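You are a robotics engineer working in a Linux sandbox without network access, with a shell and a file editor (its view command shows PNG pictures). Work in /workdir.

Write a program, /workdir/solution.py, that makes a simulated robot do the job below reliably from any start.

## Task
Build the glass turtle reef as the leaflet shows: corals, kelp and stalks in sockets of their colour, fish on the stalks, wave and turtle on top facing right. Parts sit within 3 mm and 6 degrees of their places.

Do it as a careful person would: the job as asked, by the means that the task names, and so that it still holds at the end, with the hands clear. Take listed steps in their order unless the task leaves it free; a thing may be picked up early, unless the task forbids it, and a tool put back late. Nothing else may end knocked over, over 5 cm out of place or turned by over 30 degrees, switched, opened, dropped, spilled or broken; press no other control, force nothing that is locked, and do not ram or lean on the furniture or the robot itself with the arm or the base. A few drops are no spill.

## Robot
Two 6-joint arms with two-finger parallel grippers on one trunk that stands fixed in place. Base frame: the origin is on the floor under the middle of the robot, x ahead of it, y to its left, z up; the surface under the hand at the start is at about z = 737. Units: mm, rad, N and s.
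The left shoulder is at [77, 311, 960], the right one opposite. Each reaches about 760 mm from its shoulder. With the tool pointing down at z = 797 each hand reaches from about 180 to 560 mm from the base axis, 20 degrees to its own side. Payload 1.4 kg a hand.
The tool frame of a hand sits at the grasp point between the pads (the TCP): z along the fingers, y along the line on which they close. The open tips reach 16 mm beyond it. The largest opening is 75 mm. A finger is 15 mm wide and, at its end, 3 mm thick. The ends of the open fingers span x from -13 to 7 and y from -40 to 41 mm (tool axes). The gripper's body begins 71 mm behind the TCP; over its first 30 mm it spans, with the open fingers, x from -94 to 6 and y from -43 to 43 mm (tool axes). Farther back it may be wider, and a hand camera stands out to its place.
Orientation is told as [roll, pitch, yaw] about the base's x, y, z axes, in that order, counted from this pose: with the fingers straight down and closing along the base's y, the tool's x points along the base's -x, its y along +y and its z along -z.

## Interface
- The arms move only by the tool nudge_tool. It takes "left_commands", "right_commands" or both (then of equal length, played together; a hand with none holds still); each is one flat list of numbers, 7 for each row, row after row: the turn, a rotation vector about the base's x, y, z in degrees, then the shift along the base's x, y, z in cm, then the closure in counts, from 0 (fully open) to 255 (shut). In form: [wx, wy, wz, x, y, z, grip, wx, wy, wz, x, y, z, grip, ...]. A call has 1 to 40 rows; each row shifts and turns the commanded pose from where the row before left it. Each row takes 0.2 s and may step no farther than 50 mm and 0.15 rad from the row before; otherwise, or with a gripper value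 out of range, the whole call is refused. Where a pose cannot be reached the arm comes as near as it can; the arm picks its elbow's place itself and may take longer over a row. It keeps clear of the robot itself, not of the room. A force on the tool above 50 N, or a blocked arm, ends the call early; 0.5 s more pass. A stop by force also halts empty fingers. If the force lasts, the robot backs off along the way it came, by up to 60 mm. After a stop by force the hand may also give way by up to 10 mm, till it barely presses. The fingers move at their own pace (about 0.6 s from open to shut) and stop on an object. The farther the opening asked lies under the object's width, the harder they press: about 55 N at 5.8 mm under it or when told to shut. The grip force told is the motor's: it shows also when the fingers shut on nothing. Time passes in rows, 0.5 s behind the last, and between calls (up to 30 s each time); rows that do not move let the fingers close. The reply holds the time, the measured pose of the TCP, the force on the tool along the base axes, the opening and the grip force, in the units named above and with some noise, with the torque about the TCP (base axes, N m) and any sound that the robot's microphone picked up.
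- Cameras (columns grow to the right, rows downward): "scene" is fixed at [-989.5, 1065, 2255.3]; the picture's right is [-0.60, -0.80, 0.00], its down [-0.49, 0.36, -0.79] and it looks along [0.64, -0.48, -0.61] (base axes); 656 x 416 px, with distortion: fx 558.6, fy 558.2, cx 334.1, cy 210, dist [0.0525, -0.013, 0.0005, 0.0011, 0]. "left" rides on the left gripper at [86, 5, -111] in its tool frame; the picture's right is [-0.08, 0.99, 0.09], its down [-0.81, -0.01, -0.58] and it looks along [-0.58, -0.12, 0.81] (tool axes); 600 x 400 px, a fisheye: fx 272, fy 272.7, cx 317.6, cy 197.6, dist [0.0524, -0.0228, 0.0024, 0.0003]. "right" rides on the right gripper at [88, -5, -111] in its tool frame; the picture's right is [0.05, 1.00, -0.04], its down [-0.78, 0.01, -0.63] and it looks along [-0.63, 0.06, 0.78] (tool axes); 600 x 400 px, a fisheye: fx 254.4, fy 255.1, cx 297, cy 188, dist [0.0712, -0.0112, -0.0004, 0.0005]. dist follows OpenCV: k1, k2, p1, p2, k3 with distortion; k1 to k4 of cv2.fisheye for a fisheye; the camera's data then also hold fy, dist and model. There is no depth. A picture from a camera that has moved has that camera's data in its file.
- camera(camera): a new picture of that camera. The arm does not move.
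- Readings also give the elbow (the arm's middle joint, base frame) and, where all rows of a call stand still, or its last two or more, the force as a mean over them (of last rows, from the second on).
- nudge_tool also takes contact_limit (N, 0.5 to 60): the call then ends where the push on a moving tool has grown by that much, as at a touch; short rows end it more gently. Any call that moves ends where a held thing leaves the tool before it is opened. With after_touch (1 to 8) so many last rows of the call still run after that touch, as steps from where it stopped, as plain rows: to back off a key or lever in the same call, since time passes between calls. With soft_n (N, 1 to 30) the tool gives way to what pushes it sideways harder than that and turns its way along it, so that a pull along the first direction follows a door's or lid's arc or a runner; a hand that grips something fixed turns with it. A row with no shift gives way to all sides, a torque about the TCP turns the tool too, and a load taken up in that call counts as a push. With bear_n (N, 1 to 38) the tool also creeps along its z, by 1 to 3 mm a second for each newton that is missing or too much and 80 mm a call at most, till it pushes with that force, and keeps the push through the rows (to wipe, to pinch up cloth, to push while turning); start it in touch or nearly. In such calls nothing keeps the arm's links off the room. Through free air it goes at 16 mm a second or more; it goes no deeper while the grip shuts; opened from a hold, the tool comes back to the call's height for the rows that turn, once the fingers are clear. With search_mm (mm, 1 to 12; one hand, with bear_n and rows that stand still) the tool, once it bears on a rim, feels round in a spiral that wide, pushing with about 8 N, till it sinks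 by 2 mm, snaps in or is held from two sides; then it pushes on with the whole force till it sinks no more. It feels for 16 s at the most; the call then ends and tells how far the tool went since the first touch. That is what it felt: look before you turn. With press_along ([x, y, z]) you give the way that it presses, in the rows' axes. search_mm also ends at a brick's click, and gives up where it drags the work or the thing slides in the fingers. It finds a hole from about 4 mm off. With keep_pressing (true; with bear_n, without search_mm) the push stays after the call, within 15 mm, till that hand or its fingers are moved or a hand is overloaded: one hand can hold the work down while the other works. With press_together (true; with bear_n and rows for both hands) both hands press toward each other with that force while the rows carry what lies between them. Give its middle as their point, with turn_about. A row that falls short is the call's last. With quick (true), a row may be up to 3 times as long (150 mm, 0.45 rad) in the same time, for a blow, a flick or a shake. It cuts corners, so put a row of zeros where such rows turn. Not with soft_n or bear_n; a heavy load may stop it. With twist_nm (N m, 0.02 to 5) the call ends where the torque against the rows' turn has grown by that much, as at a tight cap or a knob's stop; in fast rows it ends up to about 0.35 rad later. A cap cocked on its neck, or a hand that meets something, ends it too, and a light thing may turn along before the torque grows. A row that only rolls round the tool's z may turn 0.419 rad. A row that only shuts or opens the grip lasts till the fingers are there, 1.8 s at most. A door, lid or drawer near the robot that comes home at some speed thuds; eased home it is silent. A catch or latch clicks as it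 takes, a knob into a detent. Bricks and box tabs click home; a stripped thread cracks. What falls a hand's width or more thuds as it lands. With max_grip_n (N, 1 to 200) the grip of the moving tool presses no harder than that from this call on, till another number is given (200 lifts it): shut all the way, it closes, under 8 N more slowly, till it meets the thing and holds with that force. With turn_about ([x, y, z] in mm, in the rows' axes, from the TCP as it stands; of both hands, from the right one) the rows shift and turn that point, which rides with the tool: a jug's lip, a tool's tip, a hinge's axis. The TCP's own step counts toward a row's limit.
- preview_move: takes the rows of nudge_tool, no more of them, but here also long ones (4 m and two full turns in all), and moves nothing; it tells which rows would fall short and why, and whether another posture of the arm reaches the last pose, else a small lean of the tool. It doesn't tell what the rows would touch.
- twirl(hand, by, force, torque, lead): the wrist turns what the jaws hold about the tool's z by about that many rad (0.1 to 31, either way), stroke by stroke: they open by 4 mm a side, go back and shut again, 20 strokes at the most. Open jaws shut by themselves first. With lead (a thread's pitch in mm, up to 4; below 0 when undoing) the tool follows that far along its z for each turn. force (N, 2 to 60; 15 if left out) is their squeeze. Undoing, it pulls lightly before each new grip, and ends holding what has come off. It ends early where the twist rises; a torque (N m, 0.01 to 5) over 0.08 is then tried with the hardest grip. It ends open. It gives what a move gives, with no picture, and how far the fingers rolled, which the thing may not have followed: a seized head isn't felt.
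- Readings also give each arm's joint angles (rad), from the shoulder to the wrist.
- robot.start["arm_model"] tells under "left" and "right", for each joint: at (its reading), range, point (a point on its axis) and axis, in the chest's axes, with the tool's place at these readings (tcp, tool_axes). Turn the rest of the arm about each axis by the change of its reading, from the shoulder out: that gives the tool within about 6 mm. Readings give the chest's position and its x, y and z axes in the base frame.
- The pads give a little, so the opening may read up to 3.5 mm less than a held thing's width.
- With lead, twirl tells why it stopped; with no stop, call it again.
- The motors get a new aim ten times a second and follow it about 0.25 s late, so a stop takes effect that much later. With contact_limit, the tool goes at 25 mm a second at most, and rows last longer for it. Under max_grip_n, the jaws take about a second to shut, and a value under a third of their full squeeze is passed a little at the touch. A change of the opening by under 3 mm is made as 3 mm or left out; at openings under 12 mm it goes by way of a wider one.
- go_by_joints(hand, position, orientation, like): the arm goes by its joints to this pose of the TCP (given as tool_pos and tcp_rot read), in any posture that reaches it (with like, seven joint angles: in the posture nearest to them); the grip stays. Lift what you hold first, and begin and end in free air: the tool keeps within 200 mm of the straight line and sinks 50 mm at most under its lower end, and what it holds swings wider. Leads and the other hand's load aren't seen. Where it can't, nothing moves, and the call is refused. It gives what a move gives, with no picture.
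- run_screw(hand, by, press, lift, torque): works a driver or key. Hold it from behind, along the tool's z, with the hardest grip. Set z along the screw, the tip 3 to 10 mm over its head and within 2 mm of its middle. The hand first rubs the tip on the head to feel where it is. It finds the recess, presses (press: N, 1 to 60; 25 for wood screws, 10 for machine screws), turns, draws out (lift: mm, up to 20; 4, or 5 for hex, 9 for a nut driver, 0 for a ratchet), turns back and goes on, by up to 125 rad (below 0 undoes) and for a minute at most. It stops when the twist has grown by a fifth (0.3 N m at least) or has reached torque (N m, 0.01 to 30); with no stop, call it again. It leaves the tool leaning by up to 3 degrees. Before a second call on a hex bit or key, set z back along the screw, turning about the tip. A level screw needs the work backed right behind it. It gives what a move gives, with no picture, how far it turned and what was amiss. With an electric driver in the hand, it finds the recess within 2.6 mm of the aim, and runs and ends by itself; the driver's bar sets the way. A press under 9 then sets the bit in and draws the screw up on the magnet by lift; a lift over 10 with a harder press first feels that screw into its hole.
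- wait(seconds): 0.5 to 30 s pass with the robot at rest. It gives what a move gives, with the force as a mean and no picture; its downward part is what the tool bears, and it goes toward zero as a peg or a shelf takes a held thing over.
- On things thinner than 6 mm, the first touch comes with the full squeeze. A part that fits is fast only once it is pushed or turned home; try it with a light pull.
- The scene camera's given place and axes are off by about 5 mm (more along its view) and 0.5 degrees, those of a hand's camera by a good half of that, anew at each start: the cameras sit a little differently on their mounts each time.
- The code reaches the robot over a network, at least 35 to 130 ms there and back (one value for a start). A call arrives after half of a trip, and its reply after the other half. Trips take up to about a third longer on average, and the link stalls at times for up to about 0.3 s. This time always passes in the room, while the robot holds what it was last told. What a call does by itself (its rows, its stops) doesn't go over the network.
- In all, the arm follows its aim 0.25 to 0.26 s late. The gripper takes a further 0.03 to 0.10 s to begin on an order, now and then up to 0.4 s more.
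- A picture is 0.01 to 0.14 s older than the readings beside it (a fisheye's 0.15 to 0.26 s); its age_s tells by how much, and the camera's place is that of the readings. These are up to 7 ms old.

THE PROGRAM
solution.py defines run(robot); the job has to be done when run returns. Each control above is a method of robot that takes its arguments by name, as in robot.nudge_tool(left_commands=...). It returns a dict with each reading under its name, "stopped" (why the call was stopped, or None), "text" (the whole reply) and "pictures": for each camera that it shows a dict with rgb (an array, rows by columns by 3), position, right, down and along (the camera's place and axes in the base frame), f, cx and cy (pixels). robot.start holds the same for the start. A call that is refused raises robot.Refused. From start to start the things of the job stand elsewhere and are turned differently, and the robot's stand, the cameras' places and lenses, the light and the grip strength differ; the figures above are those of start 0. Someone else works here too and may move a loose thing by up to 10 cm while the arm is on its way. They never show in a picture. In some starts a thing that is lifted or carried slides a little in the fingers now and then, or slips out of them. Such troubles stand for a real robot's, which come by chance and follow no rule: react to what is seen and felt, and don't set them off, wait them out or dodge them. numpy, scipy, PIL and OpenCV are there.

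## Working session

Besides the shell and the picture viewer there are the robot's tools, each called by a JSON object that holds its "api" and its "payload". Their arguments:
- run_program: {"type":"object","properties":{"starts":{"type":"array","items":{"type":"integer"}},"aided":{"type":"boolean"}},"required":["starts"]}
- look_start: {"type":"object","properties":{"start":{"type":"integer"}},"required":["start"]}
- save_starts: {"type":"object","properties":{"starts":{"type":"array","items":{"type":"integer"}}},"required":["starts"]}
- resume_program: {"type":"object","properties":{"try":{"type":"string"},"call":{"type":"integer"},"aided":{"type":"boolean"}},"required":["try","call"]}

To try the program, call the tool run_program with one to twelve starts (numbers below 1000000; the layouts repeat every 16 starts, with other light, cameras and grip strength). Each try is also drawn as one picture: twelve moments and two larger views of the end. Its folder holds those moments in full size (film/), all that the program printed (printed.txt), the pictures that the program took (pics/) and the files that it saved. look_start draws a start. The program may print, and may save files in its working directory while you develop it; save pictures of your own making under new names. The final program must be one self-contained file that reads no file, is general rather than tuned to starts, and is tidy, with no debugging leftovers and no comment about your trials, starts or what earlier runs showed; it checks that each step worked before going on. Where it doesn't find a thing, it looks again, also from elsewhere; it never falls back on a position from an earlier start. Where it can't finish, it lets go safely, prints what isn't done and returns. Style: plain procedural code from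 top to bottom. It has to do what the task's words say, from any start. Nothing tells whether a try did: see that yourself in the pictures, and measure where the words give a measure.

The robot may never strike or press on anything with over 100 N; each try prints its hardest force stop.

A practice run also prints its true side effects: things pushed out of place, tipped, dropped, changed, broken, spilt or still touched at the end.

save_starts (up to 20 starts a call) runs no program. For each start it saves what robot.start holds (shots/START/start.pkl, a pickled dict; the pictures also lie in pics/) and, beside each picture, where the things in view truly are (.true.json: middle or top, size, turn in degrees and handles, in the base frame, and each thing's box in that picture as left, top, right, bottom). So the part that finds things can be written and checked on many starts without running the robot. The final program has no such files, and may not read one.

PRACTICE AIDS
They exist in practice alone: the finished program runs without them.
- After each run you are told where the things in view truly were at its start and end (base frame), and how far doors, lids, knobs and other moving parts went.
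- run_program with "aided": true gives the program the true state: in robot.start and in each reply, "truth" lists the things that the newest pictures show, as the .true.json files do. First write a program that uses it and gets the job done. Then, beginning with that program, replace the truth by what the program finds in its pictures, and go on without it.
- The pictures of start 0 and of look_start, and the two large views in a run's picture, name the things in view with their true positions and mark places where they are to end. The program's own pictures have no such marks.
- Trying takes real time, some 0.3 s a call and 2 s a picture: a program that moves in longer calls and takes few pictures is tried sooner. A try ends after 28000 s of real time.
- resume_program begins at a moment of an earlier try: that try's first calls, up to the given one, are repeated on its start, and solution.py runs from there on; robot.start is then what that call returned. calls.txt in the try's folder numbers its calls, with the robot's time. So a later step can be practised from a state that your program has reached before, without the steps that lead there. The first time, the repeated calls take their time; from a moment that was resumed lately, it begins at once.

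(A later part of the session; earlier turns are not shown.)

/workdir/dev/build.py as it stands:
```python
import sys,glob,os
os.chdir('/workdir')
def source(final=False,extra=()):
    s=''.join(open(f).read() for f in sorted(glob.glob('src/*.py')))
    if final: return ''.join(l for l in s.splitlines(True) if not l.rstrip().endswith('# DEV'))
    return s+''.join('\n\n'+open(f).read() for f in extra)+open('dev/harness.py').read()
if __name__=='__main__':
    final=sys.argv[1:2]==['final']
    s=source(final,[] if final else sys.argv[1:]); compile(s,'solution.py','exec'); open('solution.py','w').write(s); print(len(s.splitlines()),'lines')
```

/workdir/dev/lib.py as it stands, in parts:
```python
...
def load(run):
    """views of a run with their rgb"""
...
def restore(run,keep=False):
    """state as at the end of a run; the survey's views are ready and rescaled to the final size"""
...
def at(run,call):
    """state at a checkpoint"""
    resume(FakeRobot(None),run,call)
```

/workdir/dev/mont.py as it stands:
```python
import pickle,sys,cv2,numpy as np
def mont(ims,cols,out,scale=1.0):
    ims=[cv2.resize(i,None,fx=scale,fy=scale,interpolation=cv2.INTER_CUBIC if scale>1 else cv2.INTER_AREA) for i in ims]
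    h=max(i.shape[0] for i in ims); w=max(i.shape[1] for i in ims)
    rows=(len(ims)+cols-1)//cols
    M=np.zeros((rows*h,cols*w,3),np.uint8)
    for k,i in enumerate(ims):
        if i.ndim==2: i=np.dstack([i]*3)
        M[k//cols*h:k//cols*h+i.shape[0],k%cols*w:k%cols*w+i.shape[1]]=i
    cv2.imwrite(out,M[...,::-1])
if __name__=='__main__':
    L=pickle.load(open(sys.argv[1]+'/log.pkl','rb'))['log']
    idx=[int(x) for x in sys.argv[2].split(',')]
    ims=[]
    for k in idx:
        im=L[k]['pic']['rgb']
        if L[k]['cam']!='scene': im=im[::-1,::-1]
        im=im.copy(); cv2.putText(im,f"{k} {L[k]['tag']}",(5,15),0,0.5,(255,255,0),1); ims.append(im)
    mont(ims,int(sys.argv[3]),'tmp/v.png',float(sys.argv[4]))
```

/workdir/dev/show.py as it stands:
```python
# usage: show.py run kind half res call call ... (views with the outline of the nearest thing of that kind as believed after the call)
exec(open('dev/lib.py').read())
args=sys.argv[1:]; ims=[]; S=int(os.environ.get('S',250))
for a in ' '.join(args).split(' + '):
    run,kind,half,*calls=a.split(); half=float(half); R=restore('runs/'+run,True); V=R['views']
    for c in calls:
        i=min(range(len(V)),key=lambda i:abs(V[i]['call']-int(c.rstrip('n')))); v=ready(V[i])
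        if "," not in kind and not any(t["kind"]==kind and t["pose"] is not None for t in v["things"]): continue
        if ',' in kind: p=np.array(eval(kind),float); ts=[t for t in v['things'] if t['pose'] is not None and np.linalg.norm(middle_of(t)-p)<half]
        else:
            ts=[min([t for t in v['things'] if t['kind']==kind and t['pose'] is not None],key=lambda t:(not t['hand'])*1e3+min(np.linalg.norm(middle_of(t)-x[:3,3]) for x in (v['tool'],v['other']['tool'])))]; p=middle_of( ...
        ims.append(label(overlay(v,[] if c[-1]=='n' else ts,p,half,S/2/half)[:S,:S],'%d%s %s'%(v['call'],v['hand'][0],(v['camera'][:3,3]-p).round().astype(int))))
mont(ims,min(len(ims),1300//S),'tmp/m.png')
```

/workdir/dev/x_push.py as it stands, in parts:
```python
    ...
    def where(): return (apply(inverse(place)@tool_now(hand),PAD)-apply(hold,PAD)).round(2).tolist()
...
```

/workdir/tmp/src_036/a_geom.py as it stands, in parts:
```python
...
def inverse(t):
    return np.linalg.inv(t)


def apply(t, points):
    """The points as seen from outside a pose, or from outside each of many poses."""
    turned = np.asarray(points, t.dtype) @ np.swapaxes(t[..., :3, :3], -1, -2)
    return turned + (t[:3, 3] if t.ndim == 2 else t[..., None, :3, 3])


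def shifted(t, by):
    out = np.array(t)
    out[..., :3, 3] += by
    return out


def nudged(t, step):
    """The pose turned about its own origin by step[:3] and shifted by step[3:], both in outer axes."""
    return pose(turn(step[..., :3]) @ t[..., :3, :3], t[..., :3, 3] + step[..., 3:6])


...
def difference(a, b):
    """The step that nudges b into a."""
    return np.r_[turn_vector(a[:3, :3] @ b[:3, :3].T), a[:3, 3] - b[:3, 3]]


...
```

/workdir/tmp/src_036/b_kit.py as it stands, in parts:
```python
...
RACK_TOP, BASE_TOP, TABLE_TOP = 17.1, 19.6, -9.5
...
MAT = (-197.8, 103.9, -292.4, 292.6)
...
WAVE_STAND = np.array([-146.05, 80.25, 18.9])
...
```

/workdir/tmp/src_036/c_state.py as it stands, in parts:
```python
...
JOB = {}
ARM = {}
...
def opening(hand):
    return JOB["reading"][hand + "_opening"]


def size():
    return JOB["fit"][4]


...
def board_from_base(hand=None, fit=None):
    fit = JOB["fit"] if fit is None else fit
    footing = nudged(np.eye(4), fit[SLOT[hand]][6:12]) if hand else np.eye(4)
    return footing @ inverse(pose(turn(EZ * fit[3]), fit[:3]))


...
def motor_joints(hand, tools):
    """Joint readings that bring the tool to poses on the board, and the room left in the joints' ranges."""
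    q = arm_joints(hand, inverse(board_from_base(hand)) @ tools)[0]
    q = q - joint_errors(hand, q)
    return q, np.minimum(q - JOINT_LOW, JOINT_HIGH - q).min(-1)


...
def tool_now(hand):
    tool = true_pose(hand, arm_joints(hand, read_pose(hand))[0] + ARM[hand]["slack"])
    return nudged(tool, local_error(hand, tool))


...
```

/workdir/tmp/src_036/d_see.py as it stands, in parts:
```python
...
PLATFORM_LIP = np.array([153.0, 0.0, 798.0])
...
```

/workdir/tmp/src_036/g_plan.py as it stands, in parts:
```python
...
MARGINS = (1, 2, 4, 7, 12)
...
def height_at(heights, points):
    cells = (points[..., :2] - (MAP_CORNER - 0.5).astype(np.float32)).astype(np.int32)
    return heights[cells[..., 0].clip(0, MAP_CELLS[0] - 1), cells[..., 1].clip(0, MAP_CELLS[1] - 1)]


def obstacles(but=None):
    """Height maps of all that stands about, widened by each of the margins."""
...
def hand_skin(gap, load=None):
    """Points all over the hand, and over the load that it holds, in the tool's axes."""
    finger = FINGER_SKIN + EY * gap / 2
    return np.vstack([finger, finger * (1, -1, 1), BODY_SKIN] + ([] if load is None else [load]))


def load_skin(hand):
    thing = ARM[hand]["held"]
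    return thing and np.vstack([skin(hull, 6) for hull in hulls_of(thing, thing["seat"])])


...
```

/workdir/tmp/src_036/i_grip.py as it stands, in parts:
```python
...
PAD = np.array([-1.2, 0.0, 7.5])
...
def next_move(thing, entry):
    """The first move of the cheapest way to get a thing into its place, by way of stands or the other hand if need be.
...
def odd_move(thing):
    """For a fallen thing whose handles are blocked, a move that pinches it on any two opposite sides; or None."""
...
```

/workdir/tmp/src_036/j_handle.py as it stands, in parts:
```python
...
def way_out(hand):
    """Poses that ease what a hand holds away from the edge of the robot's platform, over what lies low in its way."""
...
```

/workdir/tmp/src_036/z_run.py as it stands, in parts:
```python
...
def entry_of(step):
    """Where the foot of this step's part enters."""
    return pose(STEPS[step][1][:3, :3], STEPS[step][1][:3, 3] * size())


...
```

```bash
cd /workdir && OMP_NUM_THREADS=1 S=400 python3 dev/show.py 037_start221 wave 90 52 62; ls runs/037_start221/ck; dev/nt 037_start237 | tail -50
```

```text
34.pkl
43.pkl
52.pkl
62.pkl
72.pkl
[48] peg sponge 3 0.55
[48] peg stalk 6 0.75
[48] peg stalk 8 0.64
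[48] peg stalk 2 -1.41
[48] peg kelp 14 0.80
[48] peg kelp 9 0.78
[48] home turtle 0.94 [-149.36  -72.38    7.24]
[48] search wave [-218.65   61.6    13.94] share 0.70 [-213.36  116.97   -0.75] up [-0.16 -0.97  0.2 ] x [ 0.99 -0.14  0.09]
[48] home fish 0.89 [-139.72  255.89    7.76]
[48] home fish 0.88 [-139.58  183.42    8.01]
[48] home fish 0.89 [-139.79 -193.31    8.01]
[48] search stalk [ -90.69 -158.71   42.73] share 0.90 [ -90.28 -160.22    0.65] up [-0.01 -0.    1.  ] x [ 0.05 -1.   -0.  ]
[48] PLAN 18 wave 15.5 [-213.36  116.97   -0.75] ['right', 31.62, None, '']
[58] CONFIRM wave 3 share 0.68 [ 0.58  2.61  0.03 -0.66 -0.56  0.33]
[58] search wave [-220.5    68.1    21.17] share 0.69 [-213.92  116.66   -1.03] up [-0.15 -0.97  0.21] x [ 0.99 -0.14  0.04]
[58] PLAN 18 wave 15.5 [-214.03  116.41   -0.42] ['right', 31.62, None, '']
[64] CONFIRM wave 1 share 0.00 [-0.  0.  0.  0.  0.  0.]
[67] CONFIRM wave 2 share 0.73 [-0.99 -0.57  0.51 -0.14  1.27 -0.6 ]
[75] FAILED wave right
[75] PLAN 18 wave 16.0 [-214.16  117.68   -1.02] ['left', 31.62, None, '']
[86] CONFIRM wave 3 share 0.30 [-0.65 -1.29 -1.09  2.14  1.92 -0.58]
[89] CONFIRM wave 4 share 0.31 [ 0.26 -4.49 -4.52  3.26  6.05 -0.43]
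[90] PREVIEW left hand would fall short: row 2, 3, 4, 5, 6, 16, 17, 18, 19, 20, 21 (row 2: the arm would meet the robot's body; short by 12.0 mm and 0
[104] search wave [-217.     43.55   27.93] share 0.67 [-237.88  124.51    5.87] up [ 0.14 -0.98  0.12] x [0.94 0.17 0.28]
[104] PLAN 18 wave 15.8 [-237.88  124.51    5.87] ['right', 31.62, None, '']
[113] CONFIRM wave 3 share 0.65 [-0.22  0.84 -0.65  0.41  0.18 -0.47]
[113] search wave [-216.55   45.4    26.14] share 0.58 [-237.68  125.09    8.13] up [ 0.14 -0.99  0.1 ] x [0.95 0.16 0.27]
[113] PLAN 18 wave 15.8 [-237.48  124.69    5.4 ] ['right', 31.62, None, '']
[118] CONFIRM wave 1 share 0.61 [-0.21 -0.03  0.59 -0.14  0.71 -0.08]
[123] TAKE wave right gap 33.0 of 31.6 lean 7 [30.6  -0.   83.64]
[124] WAYOUT 14 [ -2.72  18.76 -10.69  30.8   -4.43  11.08]
[125] DROPPED wave [-237.4   123.67    5.25]
[126] FAILED wave right
[139] search wave [-220.3   51.    19.6] share 0.58 [-312.29   81.13    4.32] up [ 0.95 -0.3   0.02] x [-0.01  0.03  1.  ]
[139] PLAN 18 wave 1.7 [-312.29   81.13    4.32] ['right', 19.073999999999998, None, '']
[139] PLAN 18 wave 1.7 [-312.29   81.13    4.32] ['right', 19.073999999999998, None, '']
[144] CONFIRM wave 1 share 0.39 [ 0.26 -0.85  0.17  0.71 -0.83 -0.03]
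[147] FAILED wave right
[147] PLAN 18 wave 2.8 [-311.58   80.3     4.29] ['right', 19.073999999999998, None, '']
[147] PLAN 18 wave 2.8 [-311.58   80.3     4.29] ['right', 19.073999999999998, None, '']
[150] CONFIRM wave 1 share 0.27 [-0.42 -2.27 18.09 -3.67  0.63  0.08]
[150] CONFIRM wave 1 share 0.27 [-0.42 -2.27 18.09 -3.67  0.63  0.08]
[150] FAILED wave right
[184] search wave [-225.6    58.85   17.42] share 0.80 [-275.55  124.91   23.08] up [ 0.49 -0.86 -0.18] x [ 0.21 -0.09  0.97]
[184] PLAN 18 wave inf [-275.55  124.91   23.08] None
[193] CONFIRM wave 3 share 0.84 [ 0.25 -0.63  0.68 -0.71 -1.19  0.1 ]
[193] PLAN 18 wave inf [-276.26  123.72   23.18] None
[193] ODD wave 80 0 inf 26
[193] STEP 18 False
[198] real 882 s cpu 99 s
```

View /workdir/tmp/m.png

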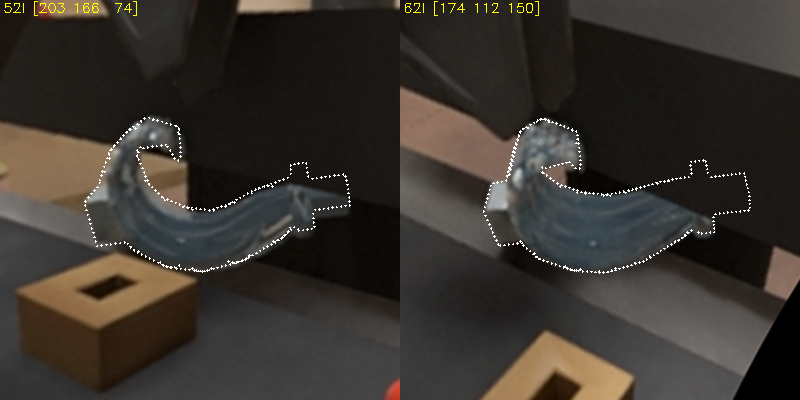

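```bash
cd /workdir && cat > dev/t_13.py <<'E'
exec(open('dev/lib.py').read())
np.set_printoptions(precision=1,suppress=True)
for run,call in (('037_start221',72),('037_start253',68),('037_start237',193),('037_start237',48),('037_start237',113),('037_start285',None),('037_start269',None),('037_start205',None),('037_start301',None),('037_start317',None)):
    R=restore('runs/'+run)
    calls=sorted(int(os.path.basename(f)[:-4]) for f in glob.glob(f'runs/{run}/ck/*.pkl'))
    call=call or calls[0]
    at(run,call)
    th=[t for t in JOB['things'] if t['kind']=='wave'][0]
    B=inverse(board_from_base())@th['pose']
    print(run,call,'fit',JOB['fit'][:3],np.degrees(JOB['fit'][3]).round(1),size())
    print('  axes x',(B[:3,0]*10),'y',B[:3,1]*10,'z',B[:3,2]*10)
    print('  ',*[f'{n} {apply(B,np.array(p)*size())}' for n,p in dict(foot=(0,0,0),collar=(0,0,19),belly=(-13,0,60),saddle=(3.75,0,107),curl=(32,0,82)).items()])
E
OMP_NUM_THREADS=1 python3 dev/t_13.py; sed -n 1,60p src/d_see.py
```

```text
037_start221 72 fit [397.   40.5 759. ] 5.3 1.0241260759350483
  axes x [ 1.8 -1.   9.8] y [-8.1 -5.8  0.9] z [ 5.6 -8.1 -1.8]
   foot [112.6 107.7 782.5] collar [123.5  92.  779. ] belly [144.7  59.4 758.2] saddle [174.8  18.9 766.1] curl [165.8  36.8 799.1]
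037_start253 68 fit [397.2  41.5 759.5] 5.3 1.0249848110319546
  axes x [ 1.9 -0.6  9.8] y [-8.4 -5.3  1.3] z [ 5.1 -8.4 -1.5]
   foot [116.7 108.6 780.2] collar [126.7  92.1 777.3] belly [145.7  57.4 757.8] saddle [173.7  15.7 767.4] curl [166.   35.6 799.6]
037_start237 193 fit [396.8  40.5 758.4] 5.2 1.0260664035952902
  axes x [ 2.  -0.7  9.8] y [-7.9 -6.   1.2] z [ 5.7 -8.  -1.8]
   foot [110.4 138.5 781.5] collar [121.6 122.9 778.1] belly [143.1  90.2 757.7] saddle [174.3  50.5 766. ] curl [165.4  69.  798.8]
037_start237 48 fit [396.2  41.  761.3] 5.2 1.022841215751178
  axes x [ 9.9 -0.5  0.9] y [-0.8  2.1  9.7] z [-0.7 -9.8  2. ]
   foot [173.  138.  760.5] collar [171.6 119.  764.5] belly [155.4  78.8 771.9] saddle [169.1  31.  783.3] curl [199.6  54.4 780.7]
037_start237 113 fit [396.1  40.6 759. ] 5.2 1.0237760183082727
  axes x [9.3 2.5 2.7] y [-2.9  0.6  9.6] z [ 2.2 -9.7  1.2]
   foot [148.3 143.1 764.4] collar [152.6 124.3 766.8] belly [149.5  80.4 768.4] saddle [176.2  38.2 779. ] curl [197.4  70.1 783.5]
037_start285 32 fit [396.9  40.8 761.1] 5.2 1.0222167543019665
  axes x [9.9 0.9 1.2] y [-1.3  2.   9.7] z [ 0.6 -9.8  2.1]
   foot [166.5 133.6 760.5] collar [167.7 114.7 764.6] belly [157.   72.6 771.9] saddle [176.8  27.2 784. ] curl [203.9  54.6 781.9]
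037_start269 48 fit [396.9  40.  761.9] 5.2 1.022792679202615
  axes x [ 9.8 -1.7  1. ] y [-0.8  1.2  9.9] z [-1.8 -9.8  1.1]
   foot [178.1 128.2 767. ] collar [174.6 109.2 769.1] belly [153.9  70.5 772.2] saddle [161.9  20.6 779. ] curl [194.9  40.6 779.1]
037_start205 32 fit [397.1  40.7 762.1] 5.3 1.0234318733475976
  axes x [9.9 0.4 1. ] y [-1.   2.   9.7] z [ 0.2 -9.8  2. ]
   foot [168.6 128.2 761.8] collar [168.9 109.2 765.8] belly [156.5  67.6 772.9] saddle [174.4  21.1 784.3] curl [202.7  47.3 782. ]
037_start301 33 fit [396.1  41.1 762. ] 5.4 1.0210982674964517
  axes x [9.9 1.2 1.2] y [-1.4  1.9  9.7] z [ 0.9 -9.8  2. ]
   foot [163.7 131.3 762.1] collar [165.4 112.4 766. ] belly [156.   70.1 772.9] saddle [177.1  25.2 784.7] curl [203.3  53.4 783.1]
037_start317 35 fit [396.7  40.4 761.6] 5.3 1.0218666525509357
  axes x [ 9.9 -0.8  0.7] y [-0.5  2.1  9.8] z [-0.9 -9.8  2. ]
   foot [175.7 132.  761.3] collar [174.  113.1 765.2] belly [157.1  73.2 772.8] saddle [169.9  25.1 783.7] curl [200.8  47.8 780.4]


# ---------------------------------------------------------------- pictures

OPPONENT = np.array([[1, -1, 0], [0.5, 0.5, -1], [0.2, 0.2, 0.2]], np.float32).T
FINGER_EDGE = np.array([(7, 19.0, -45), (7, 6.5, -15.5), (7, 1.4, 13), (7, -0.5, 13),
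                        (-4, -0.5, 13), (-18, -0.2, -1), (-38, 1.1, -21)])
FINGER_HULLS = [[(7, -0.5, 14.3), (7, 3, 14.3), (-8, -0.5, 14.3), (-8, 3, 14.3),
                 (8, -1, -16), (8, 7, -16), (-36, -1, -16)],
                [(8, 7, -15), (8, -1, -15), (-36, -1, -16), (8, 21, -45), (8, 27, -62), (-95, -1, -46),
                 (8, -1, -75), (8, 27, -75), (-95, -1, -75)]]
WRIST_HULLS = [box_corners((-80, -36, -150), (-8, 36, -80)), box_corners((-80, -36, -250), (-8, 36, -150)),
               box_corners((-10, -20, -130), (102, 20, -94))]
PLATFORM = box_corners((-300, -445, 0), (153, 445, 858))
PLATFORM_LIP = np.array([153.0, 0.0, 798.0])
MAST = box_corners((-120, -65, 0), (35, 65, 1600))


def tone(rgb):
    return np.log(np.asarray(rgb, np.float32) + 12) @ OPPONENT


def paint(mask, lens, hulls, value=1):
    """Fills in convex bodies that are given in the camera's axes."""
    for hull in hulls:
        if (hull[:, 2] > 0.1 * np.linalg.norm(hull, axis=1)).all():
            cv2.fillConvexPoly(mask, cv2.convexHull((project(lens, hull) * 8).round().astype(np.int32)), value, shift=3)
    return mask


def hand_hulls(gap):
    fingers = [(np.array(hull) + EY * gap / 2) * (1, side, 1) for hull in FINGER_HULLS for side in (-1, 1)]
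    return fingers + [box_corners((-95, y, -90), (9, y + 24, -47)) for y in (-48, -24, 0, 24)]


def open_sight(hand, lens):
    """The pixels of a hand's camera that its own gripper and the lens's rim leave free."""
    rows, columns = np.indices(lens["rgb"].shape[:2])
    hidden = (np.hypot(columns - lens["cx"], rows - lens["cy"]) > 1.1 * lens["f"]).astype(np.uint8)
    seat = inverse(camera_seat(hand))
    hulls = hand_hulls(opening(hand)) + WRIST_HULLS[:1]
    return 1 - cv2.dilate(paint(hidden, lens, [apply(seat, hull) for hull in hulls]), np.ones((3, 3)))


def past_platform(view, edge=PLATFORM[-1]):
    """The pixels that look past an edge of the robot's own platform."""
    camera = inverse(board_from_base()) @ view["camera"]
    normal = np.cross(edge - camera[:3, 3], EY) @ camera[:3, :3]
    return (ARM[view["hand"]]["rays"] @ unit(normal) > 0.03) | (camera[2, 3] < edge[2])


def peak(values, index):
    """Where between its neighbours each row's value at index peaks."""
    index = np.clip(index, 1, values.shape[1] - 2)
    a, b, c = (values[np.arange(len(index)), index + k] for k in (-1, 0, 1))
    return index + np.clip(0.5 * (a - c) / np.minimum(a - 2 * b + c, -1e-6), -1, 1)


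def find_board_edges(view, camera, free, reach):
    """For the model's edge points that show: the point, the pixel where its edge is seen, and the edge's normal."""
```

```bash
cd /workdir && for s in 205 269 285 301 317; do echo == $s; dev/nt 037_start$s | grep -E "TAKE|WAYOUT|DROP|FAIL|PREV|HELD wave|STOP|search wave" | head -24 | cut -c1-170; done
```

```text
== 205
[32] search wave [-215.95   50.4    20.93] share 0.81 [-219.53  108.19   -0.26] up [-0.07 -0.98  0.2 ] x [ 0.99 -0.05  0.1 ]
[41] search wave [-222.5    47.6    17.67] share 0.68 [-219.99  107.41   -1.91] up [-0.06 -0.97  0.22] x [ 1.   -0.05  0.07]
[51] TAKE wave right gap 32.1 of 31.6 lean 13 [30.6  -0.   83.64]
[52] WAYOUT 12 [ 2.76 17.62 -5.08 25.87  1.76  8.25]
[60] HELD wave 3 share 0.63 sd 0.2 [-0.72 -2.28 -4.34  5.07  2.35  0.85]
[70] HELD wave 3 share 0.59 sd 0.2 [-1.4   0.49 -0.28  0.56  1.25 -3.64]
[78] TAKE wave left gap 19.2 of 19.3 lean 71 [  3.86   0.   113.3 ]
[94] HELD wave 3 share 0.58 sd 0.2 [ 1.13  0.44  3.61 -0.92 -0.24  0.67]
[119] TAKE turtle left gap 36.0 of 36.1 lean 16 [-2.06 -0.   22.66]
== 269
[48] search wave [-220.05   51.35   14.89] share 0.60 [-209.95  107.59    5.1 ] up [-0.27 -0.96  0.11] x [ 0.96 -0.26  0.1 ]
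[58] search wave [-217.8    70.85   18.69] share 0.57 [-209.66  106.38    4.34] up [-0.28 -0.95  0.12] x [ 0.96 -0.27  0.06]
[69] TAKE wave right gap 33.8 of 31.6 lean 13 [30.6   0.   83.64]
[70] WAYOUT 16 [ 4.66  9.2  -2.21 29.18 -9.83 20.43]
[78] HELD wave 3 share 0.31 sd 0.3 [-10.82 -12.89   1.2    0.03  -1.31 -18.75]
[90] HELD wave 3 share 0.58 sd 0.3 [-20.17  -1.21  -1.5    1.17   8.25 -15.89]
[99] TAKE wave left gap 19.3 of 19.1 lean 78 [  3.83   0.   112.2 ]
[114] HELD wave 3 share 0.46 sd 0.2 [ 0.75  3.55 -1.83 -5.79  1.23 -1.12]
[142] TAKE turtle left gap 35.9 of 36.1 lean 16 [-2.06 -0.   22.66]
[178] TAKE turtle left gap 36.0 of 36.1 lean 16 [-2.06 -0.   22.66]
== 285
[32] search wave [-211.05   39.35   24.74] share 0.71 [-220.94  113.45   -0.58] up [-0.03 -0.98  0.21] x [ 0.99 -0.01  0.12]
[41] search wave [-224.8    63.95   19.58] share 0.57 [-220.8   113.04   -1.21] up [-0.03 -0.98  0.22] x [ 1.   -0.02  0.09]
[51] TAKE wave right gap 31.2 of 31.6 lean 15 [30.6  -0.   83.64]
[52] WAYOUT 12 [ 8.13 19.81 -4.11 25.55 -0.5   9.8 ]
[53] DROPPED wave [-221.64  113.71   -0.04]
[54] FAILED wave right
[69] search wave [-219.3    62.85   18.34] share 0.61 [-214.98  116.25    5.57] up [-0.13 -0.98  0.11] x [ 0.97 -0.11  0.21]
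[78] search wave [-222.65   57.35   22.14] share 0.52 [-213.66  116.84    1.66] up [-0.14 -0.98  0.17] x [ 0.98 -0.12  0.13]
[88] TAKE wave right gap 32.1 of 31.6 lean 19 [30.6  -0.   83.64]
[89] WAYOUT 12 [ 0.81  4.12 -0.04 25.2  -4.83 15.86]
[90] DROPPED wave [-215.47  114.36    4.17]
[91] FAILED wave right
[104] search wave [-210.95   70.1    21.29] share 0.47 [-187.    109.61   15.41] up [-0.55 -0.84 -0.04] x [ 0.83 -0.55  0.11]
[113] search wave [-216.4    62.4    16.12] share 0.44 [-186.69  109.17   15.06] up [-0.54 -0.84 -0.03] x [ 0.84 -0.54  0.11]
[123] TAKE wave right gap 31.2 of 31.6 lean 9 [30.6   0.   83.64]
[124] WAYOUT 14 [ 1.01 13.42  9.85 27.59 -7.69 18.09]
[132] HELD wave 3 share 0.59 sd 0.1 [-3.51 -1.02 -7.33  8.04  0.73 -2.27]
[144] HELD wave 3 share 0.72 sd 0.2 [-4.99 -3.32 -5.29  1.28 -1.81 -1.35]
[154] TAKE wave left gap 19.2 of 19.1 lean 77 [  3.83   0.   112.2 ]
[170] HELD wave 3 share 0.61 sd 0.2 [-1.36  0.25 -0.34 -0.81 -0.43  0.42]
[194] TAKE turtle left gap 35.7 of 36.1 lean 16 [-2.06  0.   22.66]
== 301
[33] search wave [-216.8    50.15   19.54] share 0.68 [-223.03  111.57    0.09] up [-0.   -0.98  0.2 ] x [0.99 0.02 0.12]
[42] search wave [-224.1    63.95   20.39] share 0.49 [-222.64  111.32   -0.23] up [-0.01 -0.98  0.21] x [0.99 0.02 0.1 ]
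[54] TAKE wave right gap 32.4 of 31.6 lean 13 [30.6   0.   83.64]
[55] WAYOUT 12 [ 6.07 19.06 -7.94 23.63  1.14  3.  ]
[64] HELD wave 3 share 0.48 sd 0.2 [-1.03 -1.7  -0.37  0.61  0.33 -3.  ]
[75] HELD wave 3 share 0.53 sd 0.2 [-3.    0.44 -1.31  0.56 -0.18 -1.45]
[83] TAKE wave left gap 19.5 of 19.1 lean 72 [  3.83   0.   112.2 ]
[100] HELD wave 3 share 0.46 sd 0.2 [ 0.5  -0.2   1.33  0.32  0.97 -0.77]
[132] TAKE turtle left gap 36.0 of 35.7 lean 16 [-2.04 -0.   22.44]
== 317
[35] search wave [-214.25   48.6    17.55] share 0.67 [-211.59  111.46   -0.31] up [-0.18 -0.96  0.2 ] x [ 0.98 -0.17  0.07]
[45] search wave [-222.7    56.85   19.42] share 0.62 [-212.57  110.65   -1.97] up [-0.17 -0.96  0.22] x [ 0.99 -0.16  0.05]
[55] TAKE wave right gap 32.6 of 31.6 lean 13 [30.6   0.   83.64]
[56] WAYOUT 13 [ 3.94 18.12  1.65 28.64 -8.94  9.3 ]
[64] HELD wave 3 share 0.60 sd 0.1 [-5.23 -9.78 -3.33  4.4   1.63 -9.96]
[77] HELD wave 3 share 0.48 sd 0.1 [-3.31  2.27 -2.34  1.66  0.88 -7.57]
[85] TAKE wave left gap 19.8 of 19.3 lean 73 [  3.86   0.   113.3 ]
[101] HELD wave 3 share 0.68 sd 0.2 [ 0.01  0.5   1.37 -1.08  2.98  0.39]
[127] TAKE turtle left gap 35.8 of 36.1 lean 16 [-2.06 -0.   22.66]
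```

View /workdir/runs/037_start269/film.png

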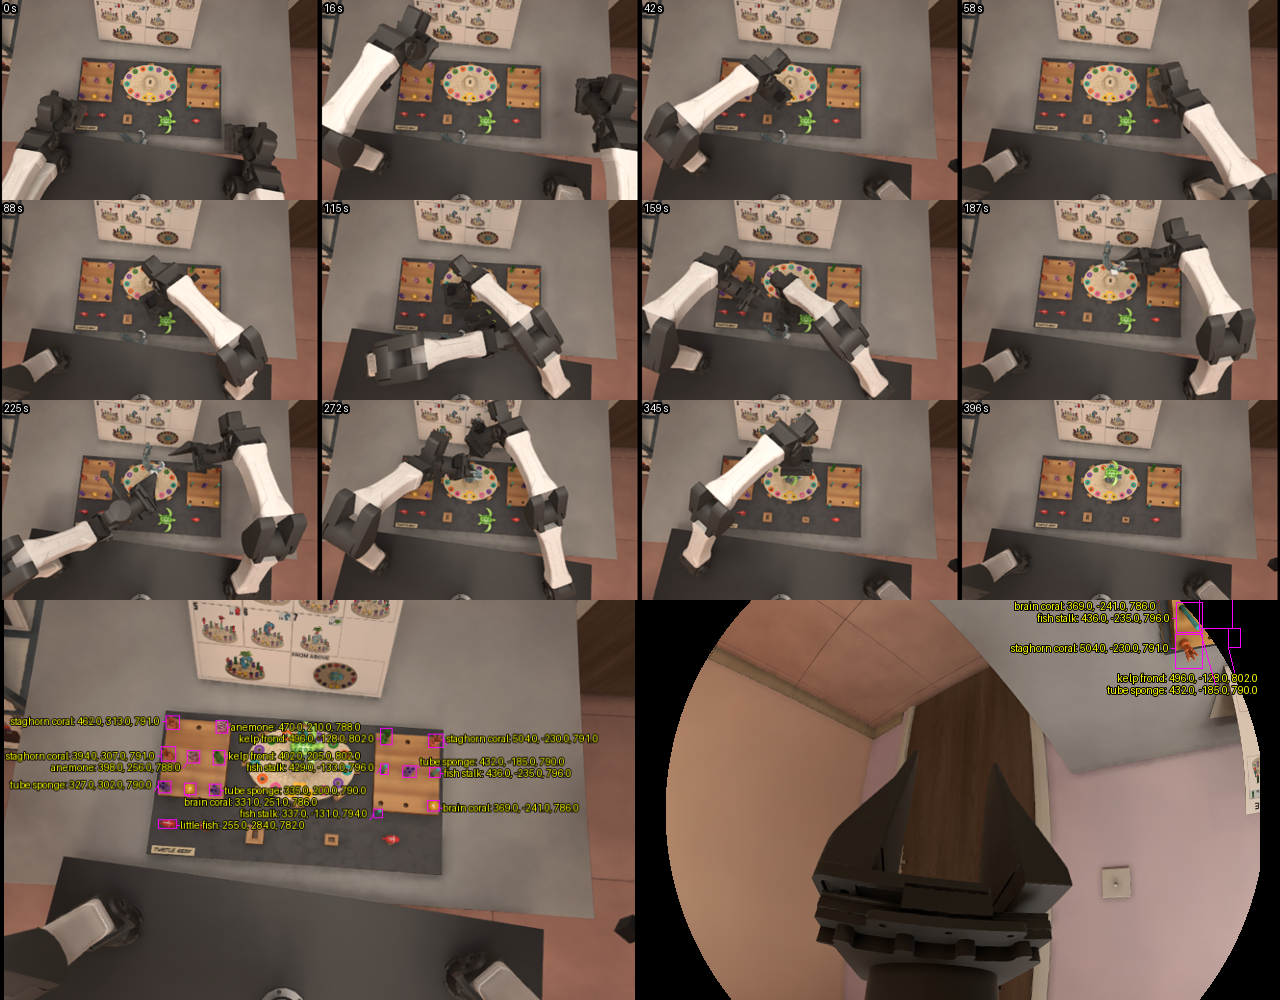

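```bash
cd /workdir && cat > dev/t_drop13.py <<'E'
exec(open('dev/lib.py').read())
np.set_printoptions(precision=1,suppress=True,linewidth=200)
print(MAT,TABLE_TOP,WAVE_STAND)
for run,call in (('037_start285',53),('037_start285',90),('037_start237',125),('037_start269',71),('037_start317',57),('037_start205',53)):
    R=load('runs/'+run)
    for c in R['calls'][call-2:call]:
        if c[0]!='nudge_tool': continue
        rows=np.array(c[1].get('right_commands')).reshape(-1,7)
        r=c[2]
        print(run,len(rows),{k[6:]:v for k,v in r.items() if k.startswith('right') and 'joint' not in k and 'elbow' not in k},r.get('stopped'))
        if len(rows)>8 and run[-3:] in('285','237'): print((np.cumsum(rows[:,:6],0)*[1,1,1,10,10,10]).T)
E
OMP_NUM_THREADS=1 python3 dev/t_drop13.py; dev/fn play grip
```

```text
(-197.8, 103.9, -292.4, 292.6) -9.5 [-146.1   80.2   18.9]
037_start285 3 {'tool_pos': [203.9, 58.2, 794.8], 'tcp_rot': [-0.213, -0.091, 0.117], 'wrist_force': [1.0, 1.8, 0.0], 'mean force': [-0.59, 0.1, -0.16], 'wrist_torque': [-0.04, 0.04, 0.06], 'opening': 30.6, 'grasp_force': 36.7} None
037_start285 13 {'tool_pos': [227.0, 58.4, 799.7], 'tcp_rot': [-0.059, 0.173, 0.049], 'wrist_force': [1.1, 2.6, -0.1], 'wrist_torque': [0.0, 0.0, 0.0], 'opening': 0.0, 'grasp_force': 17.6} stopped in row 11 (right hand): the held thing left the tool; the commanded pose is now the measured one
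[[ 1.4  1.8  2.8  3.6  3.9  4.8  5.5  6.4  6.3  7.6  9.   8.8  8.8]
 [ 1.8  3.6  5.2  6.3  7.8  9.4 11.1 12.9 14.5 16.2 18.2 19.7 19.7]
 [-1.2 -2.1 -3.2 -3.5 -4.3 -5.7 -4.2 -5.1 -4.  -3.9 -5.  -4.  -4. ]
 [ 1.   2.3  4.5  6.9  9.  11.3 13.7 16.4 18.9 20.9 23.2 25.5 25.5]
 [ 0.6  3.2  3.6  3.4  4.8  4.7  4.4  2.6  1.6  0.4 -1.  -0.5 -0.5]
 [ 2.3  4.1  6.3  7.6  6.2  7.5  7.3  5.   5.6  6.1  7.6  9.8  9.8]]
037_start285 3 {'tool_pos': [205.8, 53.7, 794.9], 'tcp_rot': [-0.094, 0.311, -0.023], 'wrist_force': [-3.1, -1.4, -0.4], 'mean force': [-2.47, -1.59, -0.02], 'wrist_torque': [-0.08, 0.06, 0.22], 'opening': 31.2, 'grasp_force': 35.6} None
037_start285 13 {'tool_pos': [232.2, 51.4, 810.2], 'tcp_rot': [-0.072, 0.38, -0.026], 'wrist_force': [0.2, -0.2, 0.9], 'wrist_torque': [-0.01, 0.03, -0.01], 'opening': 4.5, 'grasp_force': 0.0} stopped in row 13 (right hand): the held thing left the tool; the commanded pose is now the measured one
[[ 1.   2.1  1.3  2.2  0.8  0.3  0.6  1.3  1.9  2.3  2.1  1.   1. ]
 [ 1.1  3.   4.6  6.2  7.3  6.   4.7  3.9  3.5  3.6  4.3  4.2  4.2]
 [-0.1 -0.8 -1.8 -0.4 -0.4  0.4  1.9  1.8  1.3  0.5 -0.7  0.1  0.1]
 [ 2.5  3.8  5.9  8.2 10.5 12.9 14.9 17.  18.8 21.1 23.7 25.2 25.2]
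 [-0.5  0.4 -1.3 -3.1 -3.6 -3.8 -2.2 -0.7 -0.8 -1.7 -3.2 -4.8 -4.8]
 [ 1.9  3.9  6.1  5.8  7.1  9.1 10.3 11.3 12.3 13.3 15.6 15.9 15.9]]
037_start237 3 {'tool_pos': [202.7, 72.2, 797.6], 'tcp_rot': [-0.103, -0.009, 0.279], 'wrist_force': [-0.5, -3.2, 0.0], 'mean force': [-1.26, -2.25, 0.07], 'wrist_torque': [0.02, 0.0, 0.08], 'opening': 32.5, 'grasp_force': 38.7} None
037_start237 15 {'tool_pos': [230.6, 68.7, 806.4], 'tcp_rot': [-0.096, 0.3, 0.119], 'wrist_force': [-1.2, -1.1, -0.5], 'wrist_torque': [0.03, 0.01, -0.04], 'opening': 8.0, 'grasp_force': 0.1} stopped in row 13 (right hand): the held thing left the tool; the commanded pose is now the measured one
[[ -0.9  -2.2  -3.   -3.3  -3.6  -4.1  -4.   -3.8  -3.1  -3.4  -2.7  -3.6  -3.1  -2.8  -2.8]
 [  1.5   2.4   4.    5.3   6.9   8.5  10.2  11.6  13.3  14.8  16.6  17.8  19.4  18.5  18.5]
 [ -0.3  -1.5  -1.9  -3.5  -4.6  -5.7  -5.9  -7.2  -8.4  -8.3  -8.4  -9.9 -10.7 -11.3 -11.3]
 [  1.5   3.6   5.9   8.1  10.6  12.7  14.6  17.   18.9  21.4  24.   26.1  28.4  30.8  30.8]
 [  2.1   4.7   3.2   4.5   2.5   3.1   1.   -1.   -2.3  -3.5  -4.9  -5.   -4.8  -4.4  -4.4]
 [  1.8   4.1   6.    6.8   5.8   5.5   7.2   6.5   6.4   8.    8.9   9.1  10.7  11.1  11.1]]
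037_start269 3 {'tool_pos': [198.8, 41.8, 792.7], 'tcp_rot': [-0.108, 0.195, -0.176], 'wrist_force': [-0.7, -1.5, 0.1], 'mean force': [-1.16, -2.02, 0.29], 'wrist_torque': [-0.03, 0.01, 0.06], 'opening': 33.1, 'grasp_force': 37.6} None
037_start269 17 {'tool_pos': [228.9, 33.1, 809.8], 'tcp_rot': [-0.054, 0.363, -0.202], 'wrist_force': [1.3, 0.6, -1.7], 'wrist_torque': [0.02, -0.03, -0.04], 'opening': 33.0, 'grasp_force': 36.4} None
037_start317 3 {'tool_pos': [204.6, 51.7, 791.2], 'tcp_rot': [-0.197, -0.03, -0.028], 'wrist_force': [-0.7, -0.4, 0.8], 'mean force': [-1.11, -0.36, 0.14], 'wrist_torque': [0.01, 0.02, 0.07], 'opening': 32.0, 'grasp_force': 35.8} None
037_start317 14 {'tool_pos': [237.6, 44.3, 797.9], 'tcp_rot': [-0.12, 0.262, 0.011], 'wrist_force': [-1.3, -1.9, -0.8], 'wrist_torque': [0.07, -0.04, 0.0], 'opening': 31.4, 'grasp_force': 31.3} None
037_start205 3 {'tool_pos': [208.2, 50.7, 792.1], 'tcp_rot': [-0.201, -0.049, 0.093], 'wrist_force': [0.4, -0.1, -0.3], 'mean force': [-0.08, 0.69, -0.04], 'wrist_torque': [0.06, -0.02, 0.01], 'opening': 30.9, 'grasp_force': 33.6} None
037_start205 13 {'tool_pos': [237.7, 51.8, 799.1], 'tcp_rot': [-0.134, 0.232, 0.01], 'wrist_force': [-1.0, -1.9, -1.0], 'wrist_torque': [-0.04, -0.1, 0.02], 'opening': 30.9, 'grasp_force': 33.6} None
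def play(hand, path, rest=1, **options):
    """Runs through poses of the motors, one a row; True if the hand was not stopped on the way."""
    arm = ARM[hand]
    path = list(path) or [arm["command"]]
    path += [path[-1]] * rest
    for first in range(0, len(path), 40):
        part, q = path[first:first + 40], arm_joints(hand, read_pose(hand))[0]
        JOB["reading"] = JOB["robot"].nudge_tool(**rows_for(hand, part), **options)
        arm["command"] = part[-1]
        arm["slack"] = np.clip(arm["slack"] + q - arm_joints(hand, read_pose(hand))[0], -PLAY, PLAY)
        lag = difference(arm["command"], read_pose(hand))
        note(" move", hand, len(part), "at", tool_now(hand)[:3, 3], "lag", lag[3:], "%.1f" % np.degrees(np.linalg.norm(lag[:3])), "F", JOB["reading"][hand + "_wrist_force"], "gap", opening(hand), JOB["reading"][hand + "_grasp_force"], JOB["reading"]["stopped"] or "", extra_text(JOB["reading"]))  # DEV
        for each in HANDS:
            follow_load(each)
        if JOB["reading"]["stopped"] or "out of reach" in JOB["reading"]["text"] or np.linalg.norm(lag[3:]) > 25:
            arm["command"] = read_pose(hand)
            return False
    return True

def grip(hand, gap, **options):
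    ARM[hand]["grip"] = counts(gap)
    return play(hand, [], 2, **options)
```

```bash
cd /workdir && cat dev/t_out.py; cat > dev/t_out13.py <<'E'
exec(open('dev/lib.py').read())
np.set_printoptions(precision=0,suppress=True,linewidth=220)
exec(os.environ.get('P',''))
CASES=[('037_start237',58),('037_start237',113),('037_start285',41),('037_start285',78),('037_start285',113),('037_start269',58),('037_start205',41),('037_start301',42),('037_start317',45),('037_start221',72),('037_start253',68),('037_start237',193)]
for run,call in [CASES[int(k)] for k in sys.argv[1:]] or CASES:
    R=restore('runs/'+run); at(run,call)
    th=[t for t in JOB['things'] if t['kind']=='wave'][0]
    cost,move=next_move(th,entry_of(18)); move=move or odd_move(th)
    if not move: print(run,call,'no move'); continue
    hand=move['hand']; tool=th['pose']@move['grip']; maps=obstacles(th)
    th.update(hand=hand,seat=inverse(move['grip'])); ARM[hand]['held']=th; ARM[hand]['command']=tool
    old=tool_now,opening; tool_now=lambda h:tool; opening=lambda h:move['width']
    path=np.array([tool]+way_out(hand)); load=load_skin(hand); tool_now,opening=old
    cloud=apply(path,load); base=apply(shifted(inverse(board_from_base()),-PLATFORM_LIP)@path,load)
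    h=height_at(maps[2],cloud)
    print(run,call,hand,'%.1f'%cost,apply(move['grip'],PAD),move['width'],len(path),difference(path[-1],tool)*[57,57,57,1,1,1])
    print('   over rim',np.where(h>-5,cloud[...,2]-h,99).min(1))
    print('   off lip ',np.maximum(base[...,0]+3,-base[...,2]).min(1))
E
OMP_NUM_THREADS=1 python3 dev/t_out13.py
```

```text
exec(open('dev/lib.py').read())
import re,time
for run in sys.argv[1:]:
    L=open('runs/'+run+'/notes.txt').read().split('\n')
    i=[k for k,l in enumerate(L) if 'TAKE wave' in l]
    if not i: continue
    c=[int(l[1:l.index(']')]) for l in L[:i[0]] if 'PLAN' in l][-1]
    try: at(run,c)
    except Exception as e: print(run,'no ck',e); continue
    w=[t for t in JOB['things'] if t['kind']=='wave'][0]
    cost,m=next_move(w,entry_of(18))
    if not m: print(run,'no move'); continue
    h=m['hand']; tool=w['pose']@m['grip']
    w.update(hand=h,seat=inverse(m['grip'])); ARM[h]['held']=w; ARM[h]['command']=tool
    g=globals(); o=tool_now,opening; g['tool_now']=lambda x:tool; g['opening']=lambda x:m['width']
    t0=time.time(); P=way_out(h); load=load_skin(h); H=obstacles()[0]
    print(run,h,m['width'].round(),len(P),'%.1fs'%(time.time()-t0))
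    for p in ([tool]+P)[::int(os.environ.get('N',3))]+P[-1:]:
        c=apply(p,load); b=apply(inverse(board_from_base()),c)-PLATFORM_LIP
        print('   ',(difference(p,tool)*[57,57,57,1,1,1]).round(),'ground %.1f'%(lambda d:d[d<30].max())(height_at(H,c)-c[:,2]),'ahead %.1f'%b[:,0].min(),'beam %.1f'%np.minimum(-b[:,0],b[:,2]).max())
    g['tool_now'],g['opening']=o
037_start237 58 right 15.5 [31.  0. 84.] 31.62 15 [ 9. 18.  2. 29. -9.  8.]
   over rim [-107. -104. -101.  -97.  -95.  -92.  -92.  -87.    4.    5.    4.    5.    4.    6.    8.]
   off lip  [ 2.  1.  0.  2.  4.  6.  9. 11. 11. 13. 15. 17. 17. 19. 20.]Traceback (most recent call last):
  File "/workdir/dev/t_out13.py", line 6, in <module>
    R=restore('runs/'+run); at(run,call)
  File "<string>", line 63, in restore
TypeError: 'numpy.ndarray' object is not callable
```

```bash
cd /workdir && sed -i 's/load=load_skin/ld=load_skin/; s/apply(path,load)/apply(path,ld)/; s/@path,load)/@path,ld)/; s/np.where(h>-5,/np.where((h>-5)\&(h<60),/' dev/t_out13.py && OMP_NUM_THREADS=1 python3 dev/t_out13.py
```

```text
037_start237 58 right 15.5 [31.  0. 84.] 31.62 15 [ 9. 18.  2. 29. -9.  8.]
   over rim [-9. -5. -2.  1.  4.  5.  4.  4.  4.  5.  4.  5.  4.  6.  8.]
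   off lip  [ 2.  1.  0.  2.  4.  6.  9. 11. 11. 13. 15. 17. 17. 19. 20.]
037_start237 113 right 15.8 [31. -0. 84.] 31.62 16 [  3.  17. -13.  32.  -6.  11.]
   over rim [ 2.  5.  4.  6.  7.  6.  6.  7.  7.  8. 10. 12. 13. 14. 13. 12.]
   off lip  [ 3.  1. -0. -1. -2. -0.  1.  2.  4.  6.  9. 11. 14. 16. 19. 22.]
037_start285 41 right 15.5 [31. -0. 84.] 31.62 13 [12. 18. -5. 26. -5.  9.]
   over rim [ 1.  3. -1.  3.  5.  4.  6.  6.  4.  5.  5.  7.  9.]
   off lip  [ 3.  1.  2.  3.  6.  8. 11. 13. 15. 17. 17. 19. 20.]
037_start285 78 right 15.5 [31. -0. 84.] 31.62 14 [ 7.  3. -1. 26.  2. 16.]
   over rim [-3.  0.  4.  4.  6.  4.  3.  5.  7.  6.  7.  6.  7.  9.]
   off lip  [ 4.  3.  2.  3.  4.  6.  8.  9. 10. 12. 14. 16. 18. 21.]
037_start285 113 right 15.5 [31.  0. 84.] 31.62 16 [ 6. 13.  9. 30.  6. 15.]
   over rim [-2. -0.  2.  2.  4.  5.  6.  5.  4.  4.  7.  7.  8. 10.  3.  3.]
   off lip  [ 4.  3.  2.  2.  4.  4.  5.  7.  9. 11. 13. 14. 15. 16. 18. 20.]
037_start269 58 right 15.3 [31.  0. 84.] 31.62 16 [  4.   8.   2.  28. -10.  15.]
   over rim [-5. -2.  0.  1.  3.  6.  5.  5.  7.  7.  7.  8. 10. 10. 10. 12.]
   off lip  [ 2.  0. -0.  1.  4.  6.  9. 11. 12. 14. 15. 16. 17. 18. 19. 19.]
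037_start205 41 right 15.5 [31. -0. 84.] 31.62 13 [  8.  17.  -4.  26. -11.   5.]
   over rim [ 0.  3. -5. -3.  1.  3.  2.  4.  7.  7.  7.  7.  5.]
   off lip  [ 2.  1.  2.  3.  6.  8. 10. 13. 13. 14. 17. 18. 20.]
037_start301 42 right 15.5 [31.  0. 84.] 31.62 12 [ 6. 17. -7. 25. -3. 10.]
   over rim [ 2.  4.  3.  0.  2.  3.  3.  7.  8. 10. 11. 13.]
   off lip  [ 3.  2.  2.  4.  7.  9. 12. 13. 15. 17. 18. 20.]
037_start317 45 right 15.5 [31.  0. 84.] 31.62 14 [11. 17.  2. 28. -8.  6.]
   over rim [-9. -7. -5. -3.  1.  3.  2.  3.  5.  6.  5.  6.  4.  6.]
   off lip  [ 3.  3.  3.  3.  6.  8. 10. 13. 14. 15. 18. 18. 20. 20.]
037_start221 72 no move
037_start253 68 no move
037_start237 193 no move
```

```bash
cd /workdir && cat > tmp/wo.py <<'E'
def way_out(hand):
    load, maps, tools = load_skin(hand), obstacles(), [tool_now(hand)]
    points, from_lip = hand_skin(opening(hand), load), shifted(inverse(board_from_base()), -PLATFORM_LIP)
    while len(tools) < 60 and apply(from_lip @ tools[-1], load)[:, 0].min() < (10 if len(tools) == 1 else 16):
        steps = JOB["random"].uniform(-1, 1, (200, 6))
        tried = nudged(tools[-1], steps * (0.05, 0.05, 0.05, 2.5, 2.5, 2.5)).astype(np.float32)
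        cloud, (ahead, _, above) = apply(tried, points), apply(from_lip @ tried, points).T
        depths = np.array([height_at(heights, cloud) + m - cloud[..., 2] for heights, m in zip(maps, MARGINS)])
        beam = np.minimum(6 - ahead, np.minimum(above + 6, 66 - above))
        cost = (depths.max(2, initial=0, where=depths < 30).sum(0) + 4 * beam.max(0, initial=0)
                - W * ahead[-len(load):].min(0) + (steps ** 2).sum(1)
                - 200 * np.minimum(motor_joints(hand, tried)[1], 0.05))
        tools.append(tried[cost.argmin()])
    return [ARM[hand]["command"] @ inverse(tools[0]) @ tool for tool in tools[1:]]
E
P="W=1.2;exec(open('tmp/wo.py').read())" OMP_NUM_THREADS=1 python3 dev/t_out13.py 0 1 2 3 4 5 6 7 8
```

```text
037_start237 58 right 15.5 [31.  0. 84.] 31.62 13 [  8.   3.  -3.  22. -12.  18.]
   over rim [-9.  1.  0.  3.  7.  7. 10. 12. 14. 14. 13. 13. 14.]
   off lip  [ 2.  0.  0.  1.  4.  7. 10. 11. 14. 16. 18. 19. 20.]
037_start237 113 right 15.8 [31. -0. 84.] 31.62 16 [  2.   9. -14.  30.  -6.  20.]
   over rim [ 2.  5.  4.  4.  5.  4.  3.  3.  4.  4.  7. 10. 14. 16. 14. 15.]
   off lip  [ 3.  1. -1.  1.  0.  1.  2.  3.  4.  7.  9. 12. 13. 16. 18. 20.]
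037_start285 41 right 15.5 [31. -0. 84.] 31.62 13 [10.  7. -8. 22. -3. 15.]
   over rim [ 1.  3.  3.  3.  4.  6.  8. 10. 12. 13. 13. 13. 13.]
   off lip  [ 3.  2.  2.  3.  5.  8. 10. 11. 11. 14. 18. 19. 21.]
037_start285 78 right 15.5 [31. -0. 84.] 31.62 18 [ 11.   4. -12.  19. -14.  26.]
   over rim [-3.  1.  3.  5.  4.  4.  6. 10. 10. 12. 14. 16. 15. 15. 18. 19. 20. 18.]
   off lip  [ 4.  2.  2.  4.  7.  9.  9. 10. 12. 11. 11. 13. 14. 13. 14. 15. 17. 20.]
037_start285 113 right 15.5 [31.  0. 84.] 31.62 20 [ 5.  5. 14. 30. -6. 26.]
   over rim [-2. -1.  2.  2.  5.  6.  4.  4.  7.  8. 10. 12. 14. 14. 15. 15. 16. 16. 17. 18.]
   off lip  [ 4.  3.  2.  3.  5.  3.  5.  8.  9. 12. 12. 12. 13. 13. 13. 15. 15. 16. 19. 22.]
037_start269 58 right 15.3 [31.  0. 84.] 31.62 24 [  3.   3.   2.  26. -14.  23.]
   over rim [-5.  2. -0.  0.  2.  3.  5.  8. 11. 13. 13. 14. 15. 15. 16. 14. 15. 14. 14. 15. 15. 15. 16. 17.]
   off lip  [ 2. -0.  0.  1.  2.  3.  5.  8.  9. 10. 12. 12. 13. 14. 14. 15. 15. 15. 16. 17. 18. 18. 19. 20.]
037_start205 41 right 15.5 [31. -0. 84.] 31.62 12 [ 7.  6. -7. 23. -5. 16.]
   over rim [ 0.  2.  2.  5.  7.  6.  9. 11. 13. 13. 14. 13.]
   off lip  [ 2.  1.  1.  2.  4.  7.  9. 11. 13. 15. 18. 20.]
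037_start301 42 right 15.5 [31.  0. 84.] 31.62 13 [  7.   9. -10.  22.  -1.  15.]
   over rim [ 2.  3.  3.  2.  5.  6. 11. 12. 13. 14. 15. 15. 15.]
   off lip  [ 3.  1.  2.  2.  5.  8. 10. 11. 14. 17. 18. 19. 20.]
037_start317 45 right 15.5 [31.  0. 84.] 31.62 13 [  7.   4.  -3.  21. -12.  17.]
   over rim [-9.  2.  1.  2.  4.  6.  9. 10. 12. 13. 13. 14. 14.]
   off lip  [ 3.  2.  1.  1.  3.  6.  9. 11. 14. 15. 17. 18. 19.]
```

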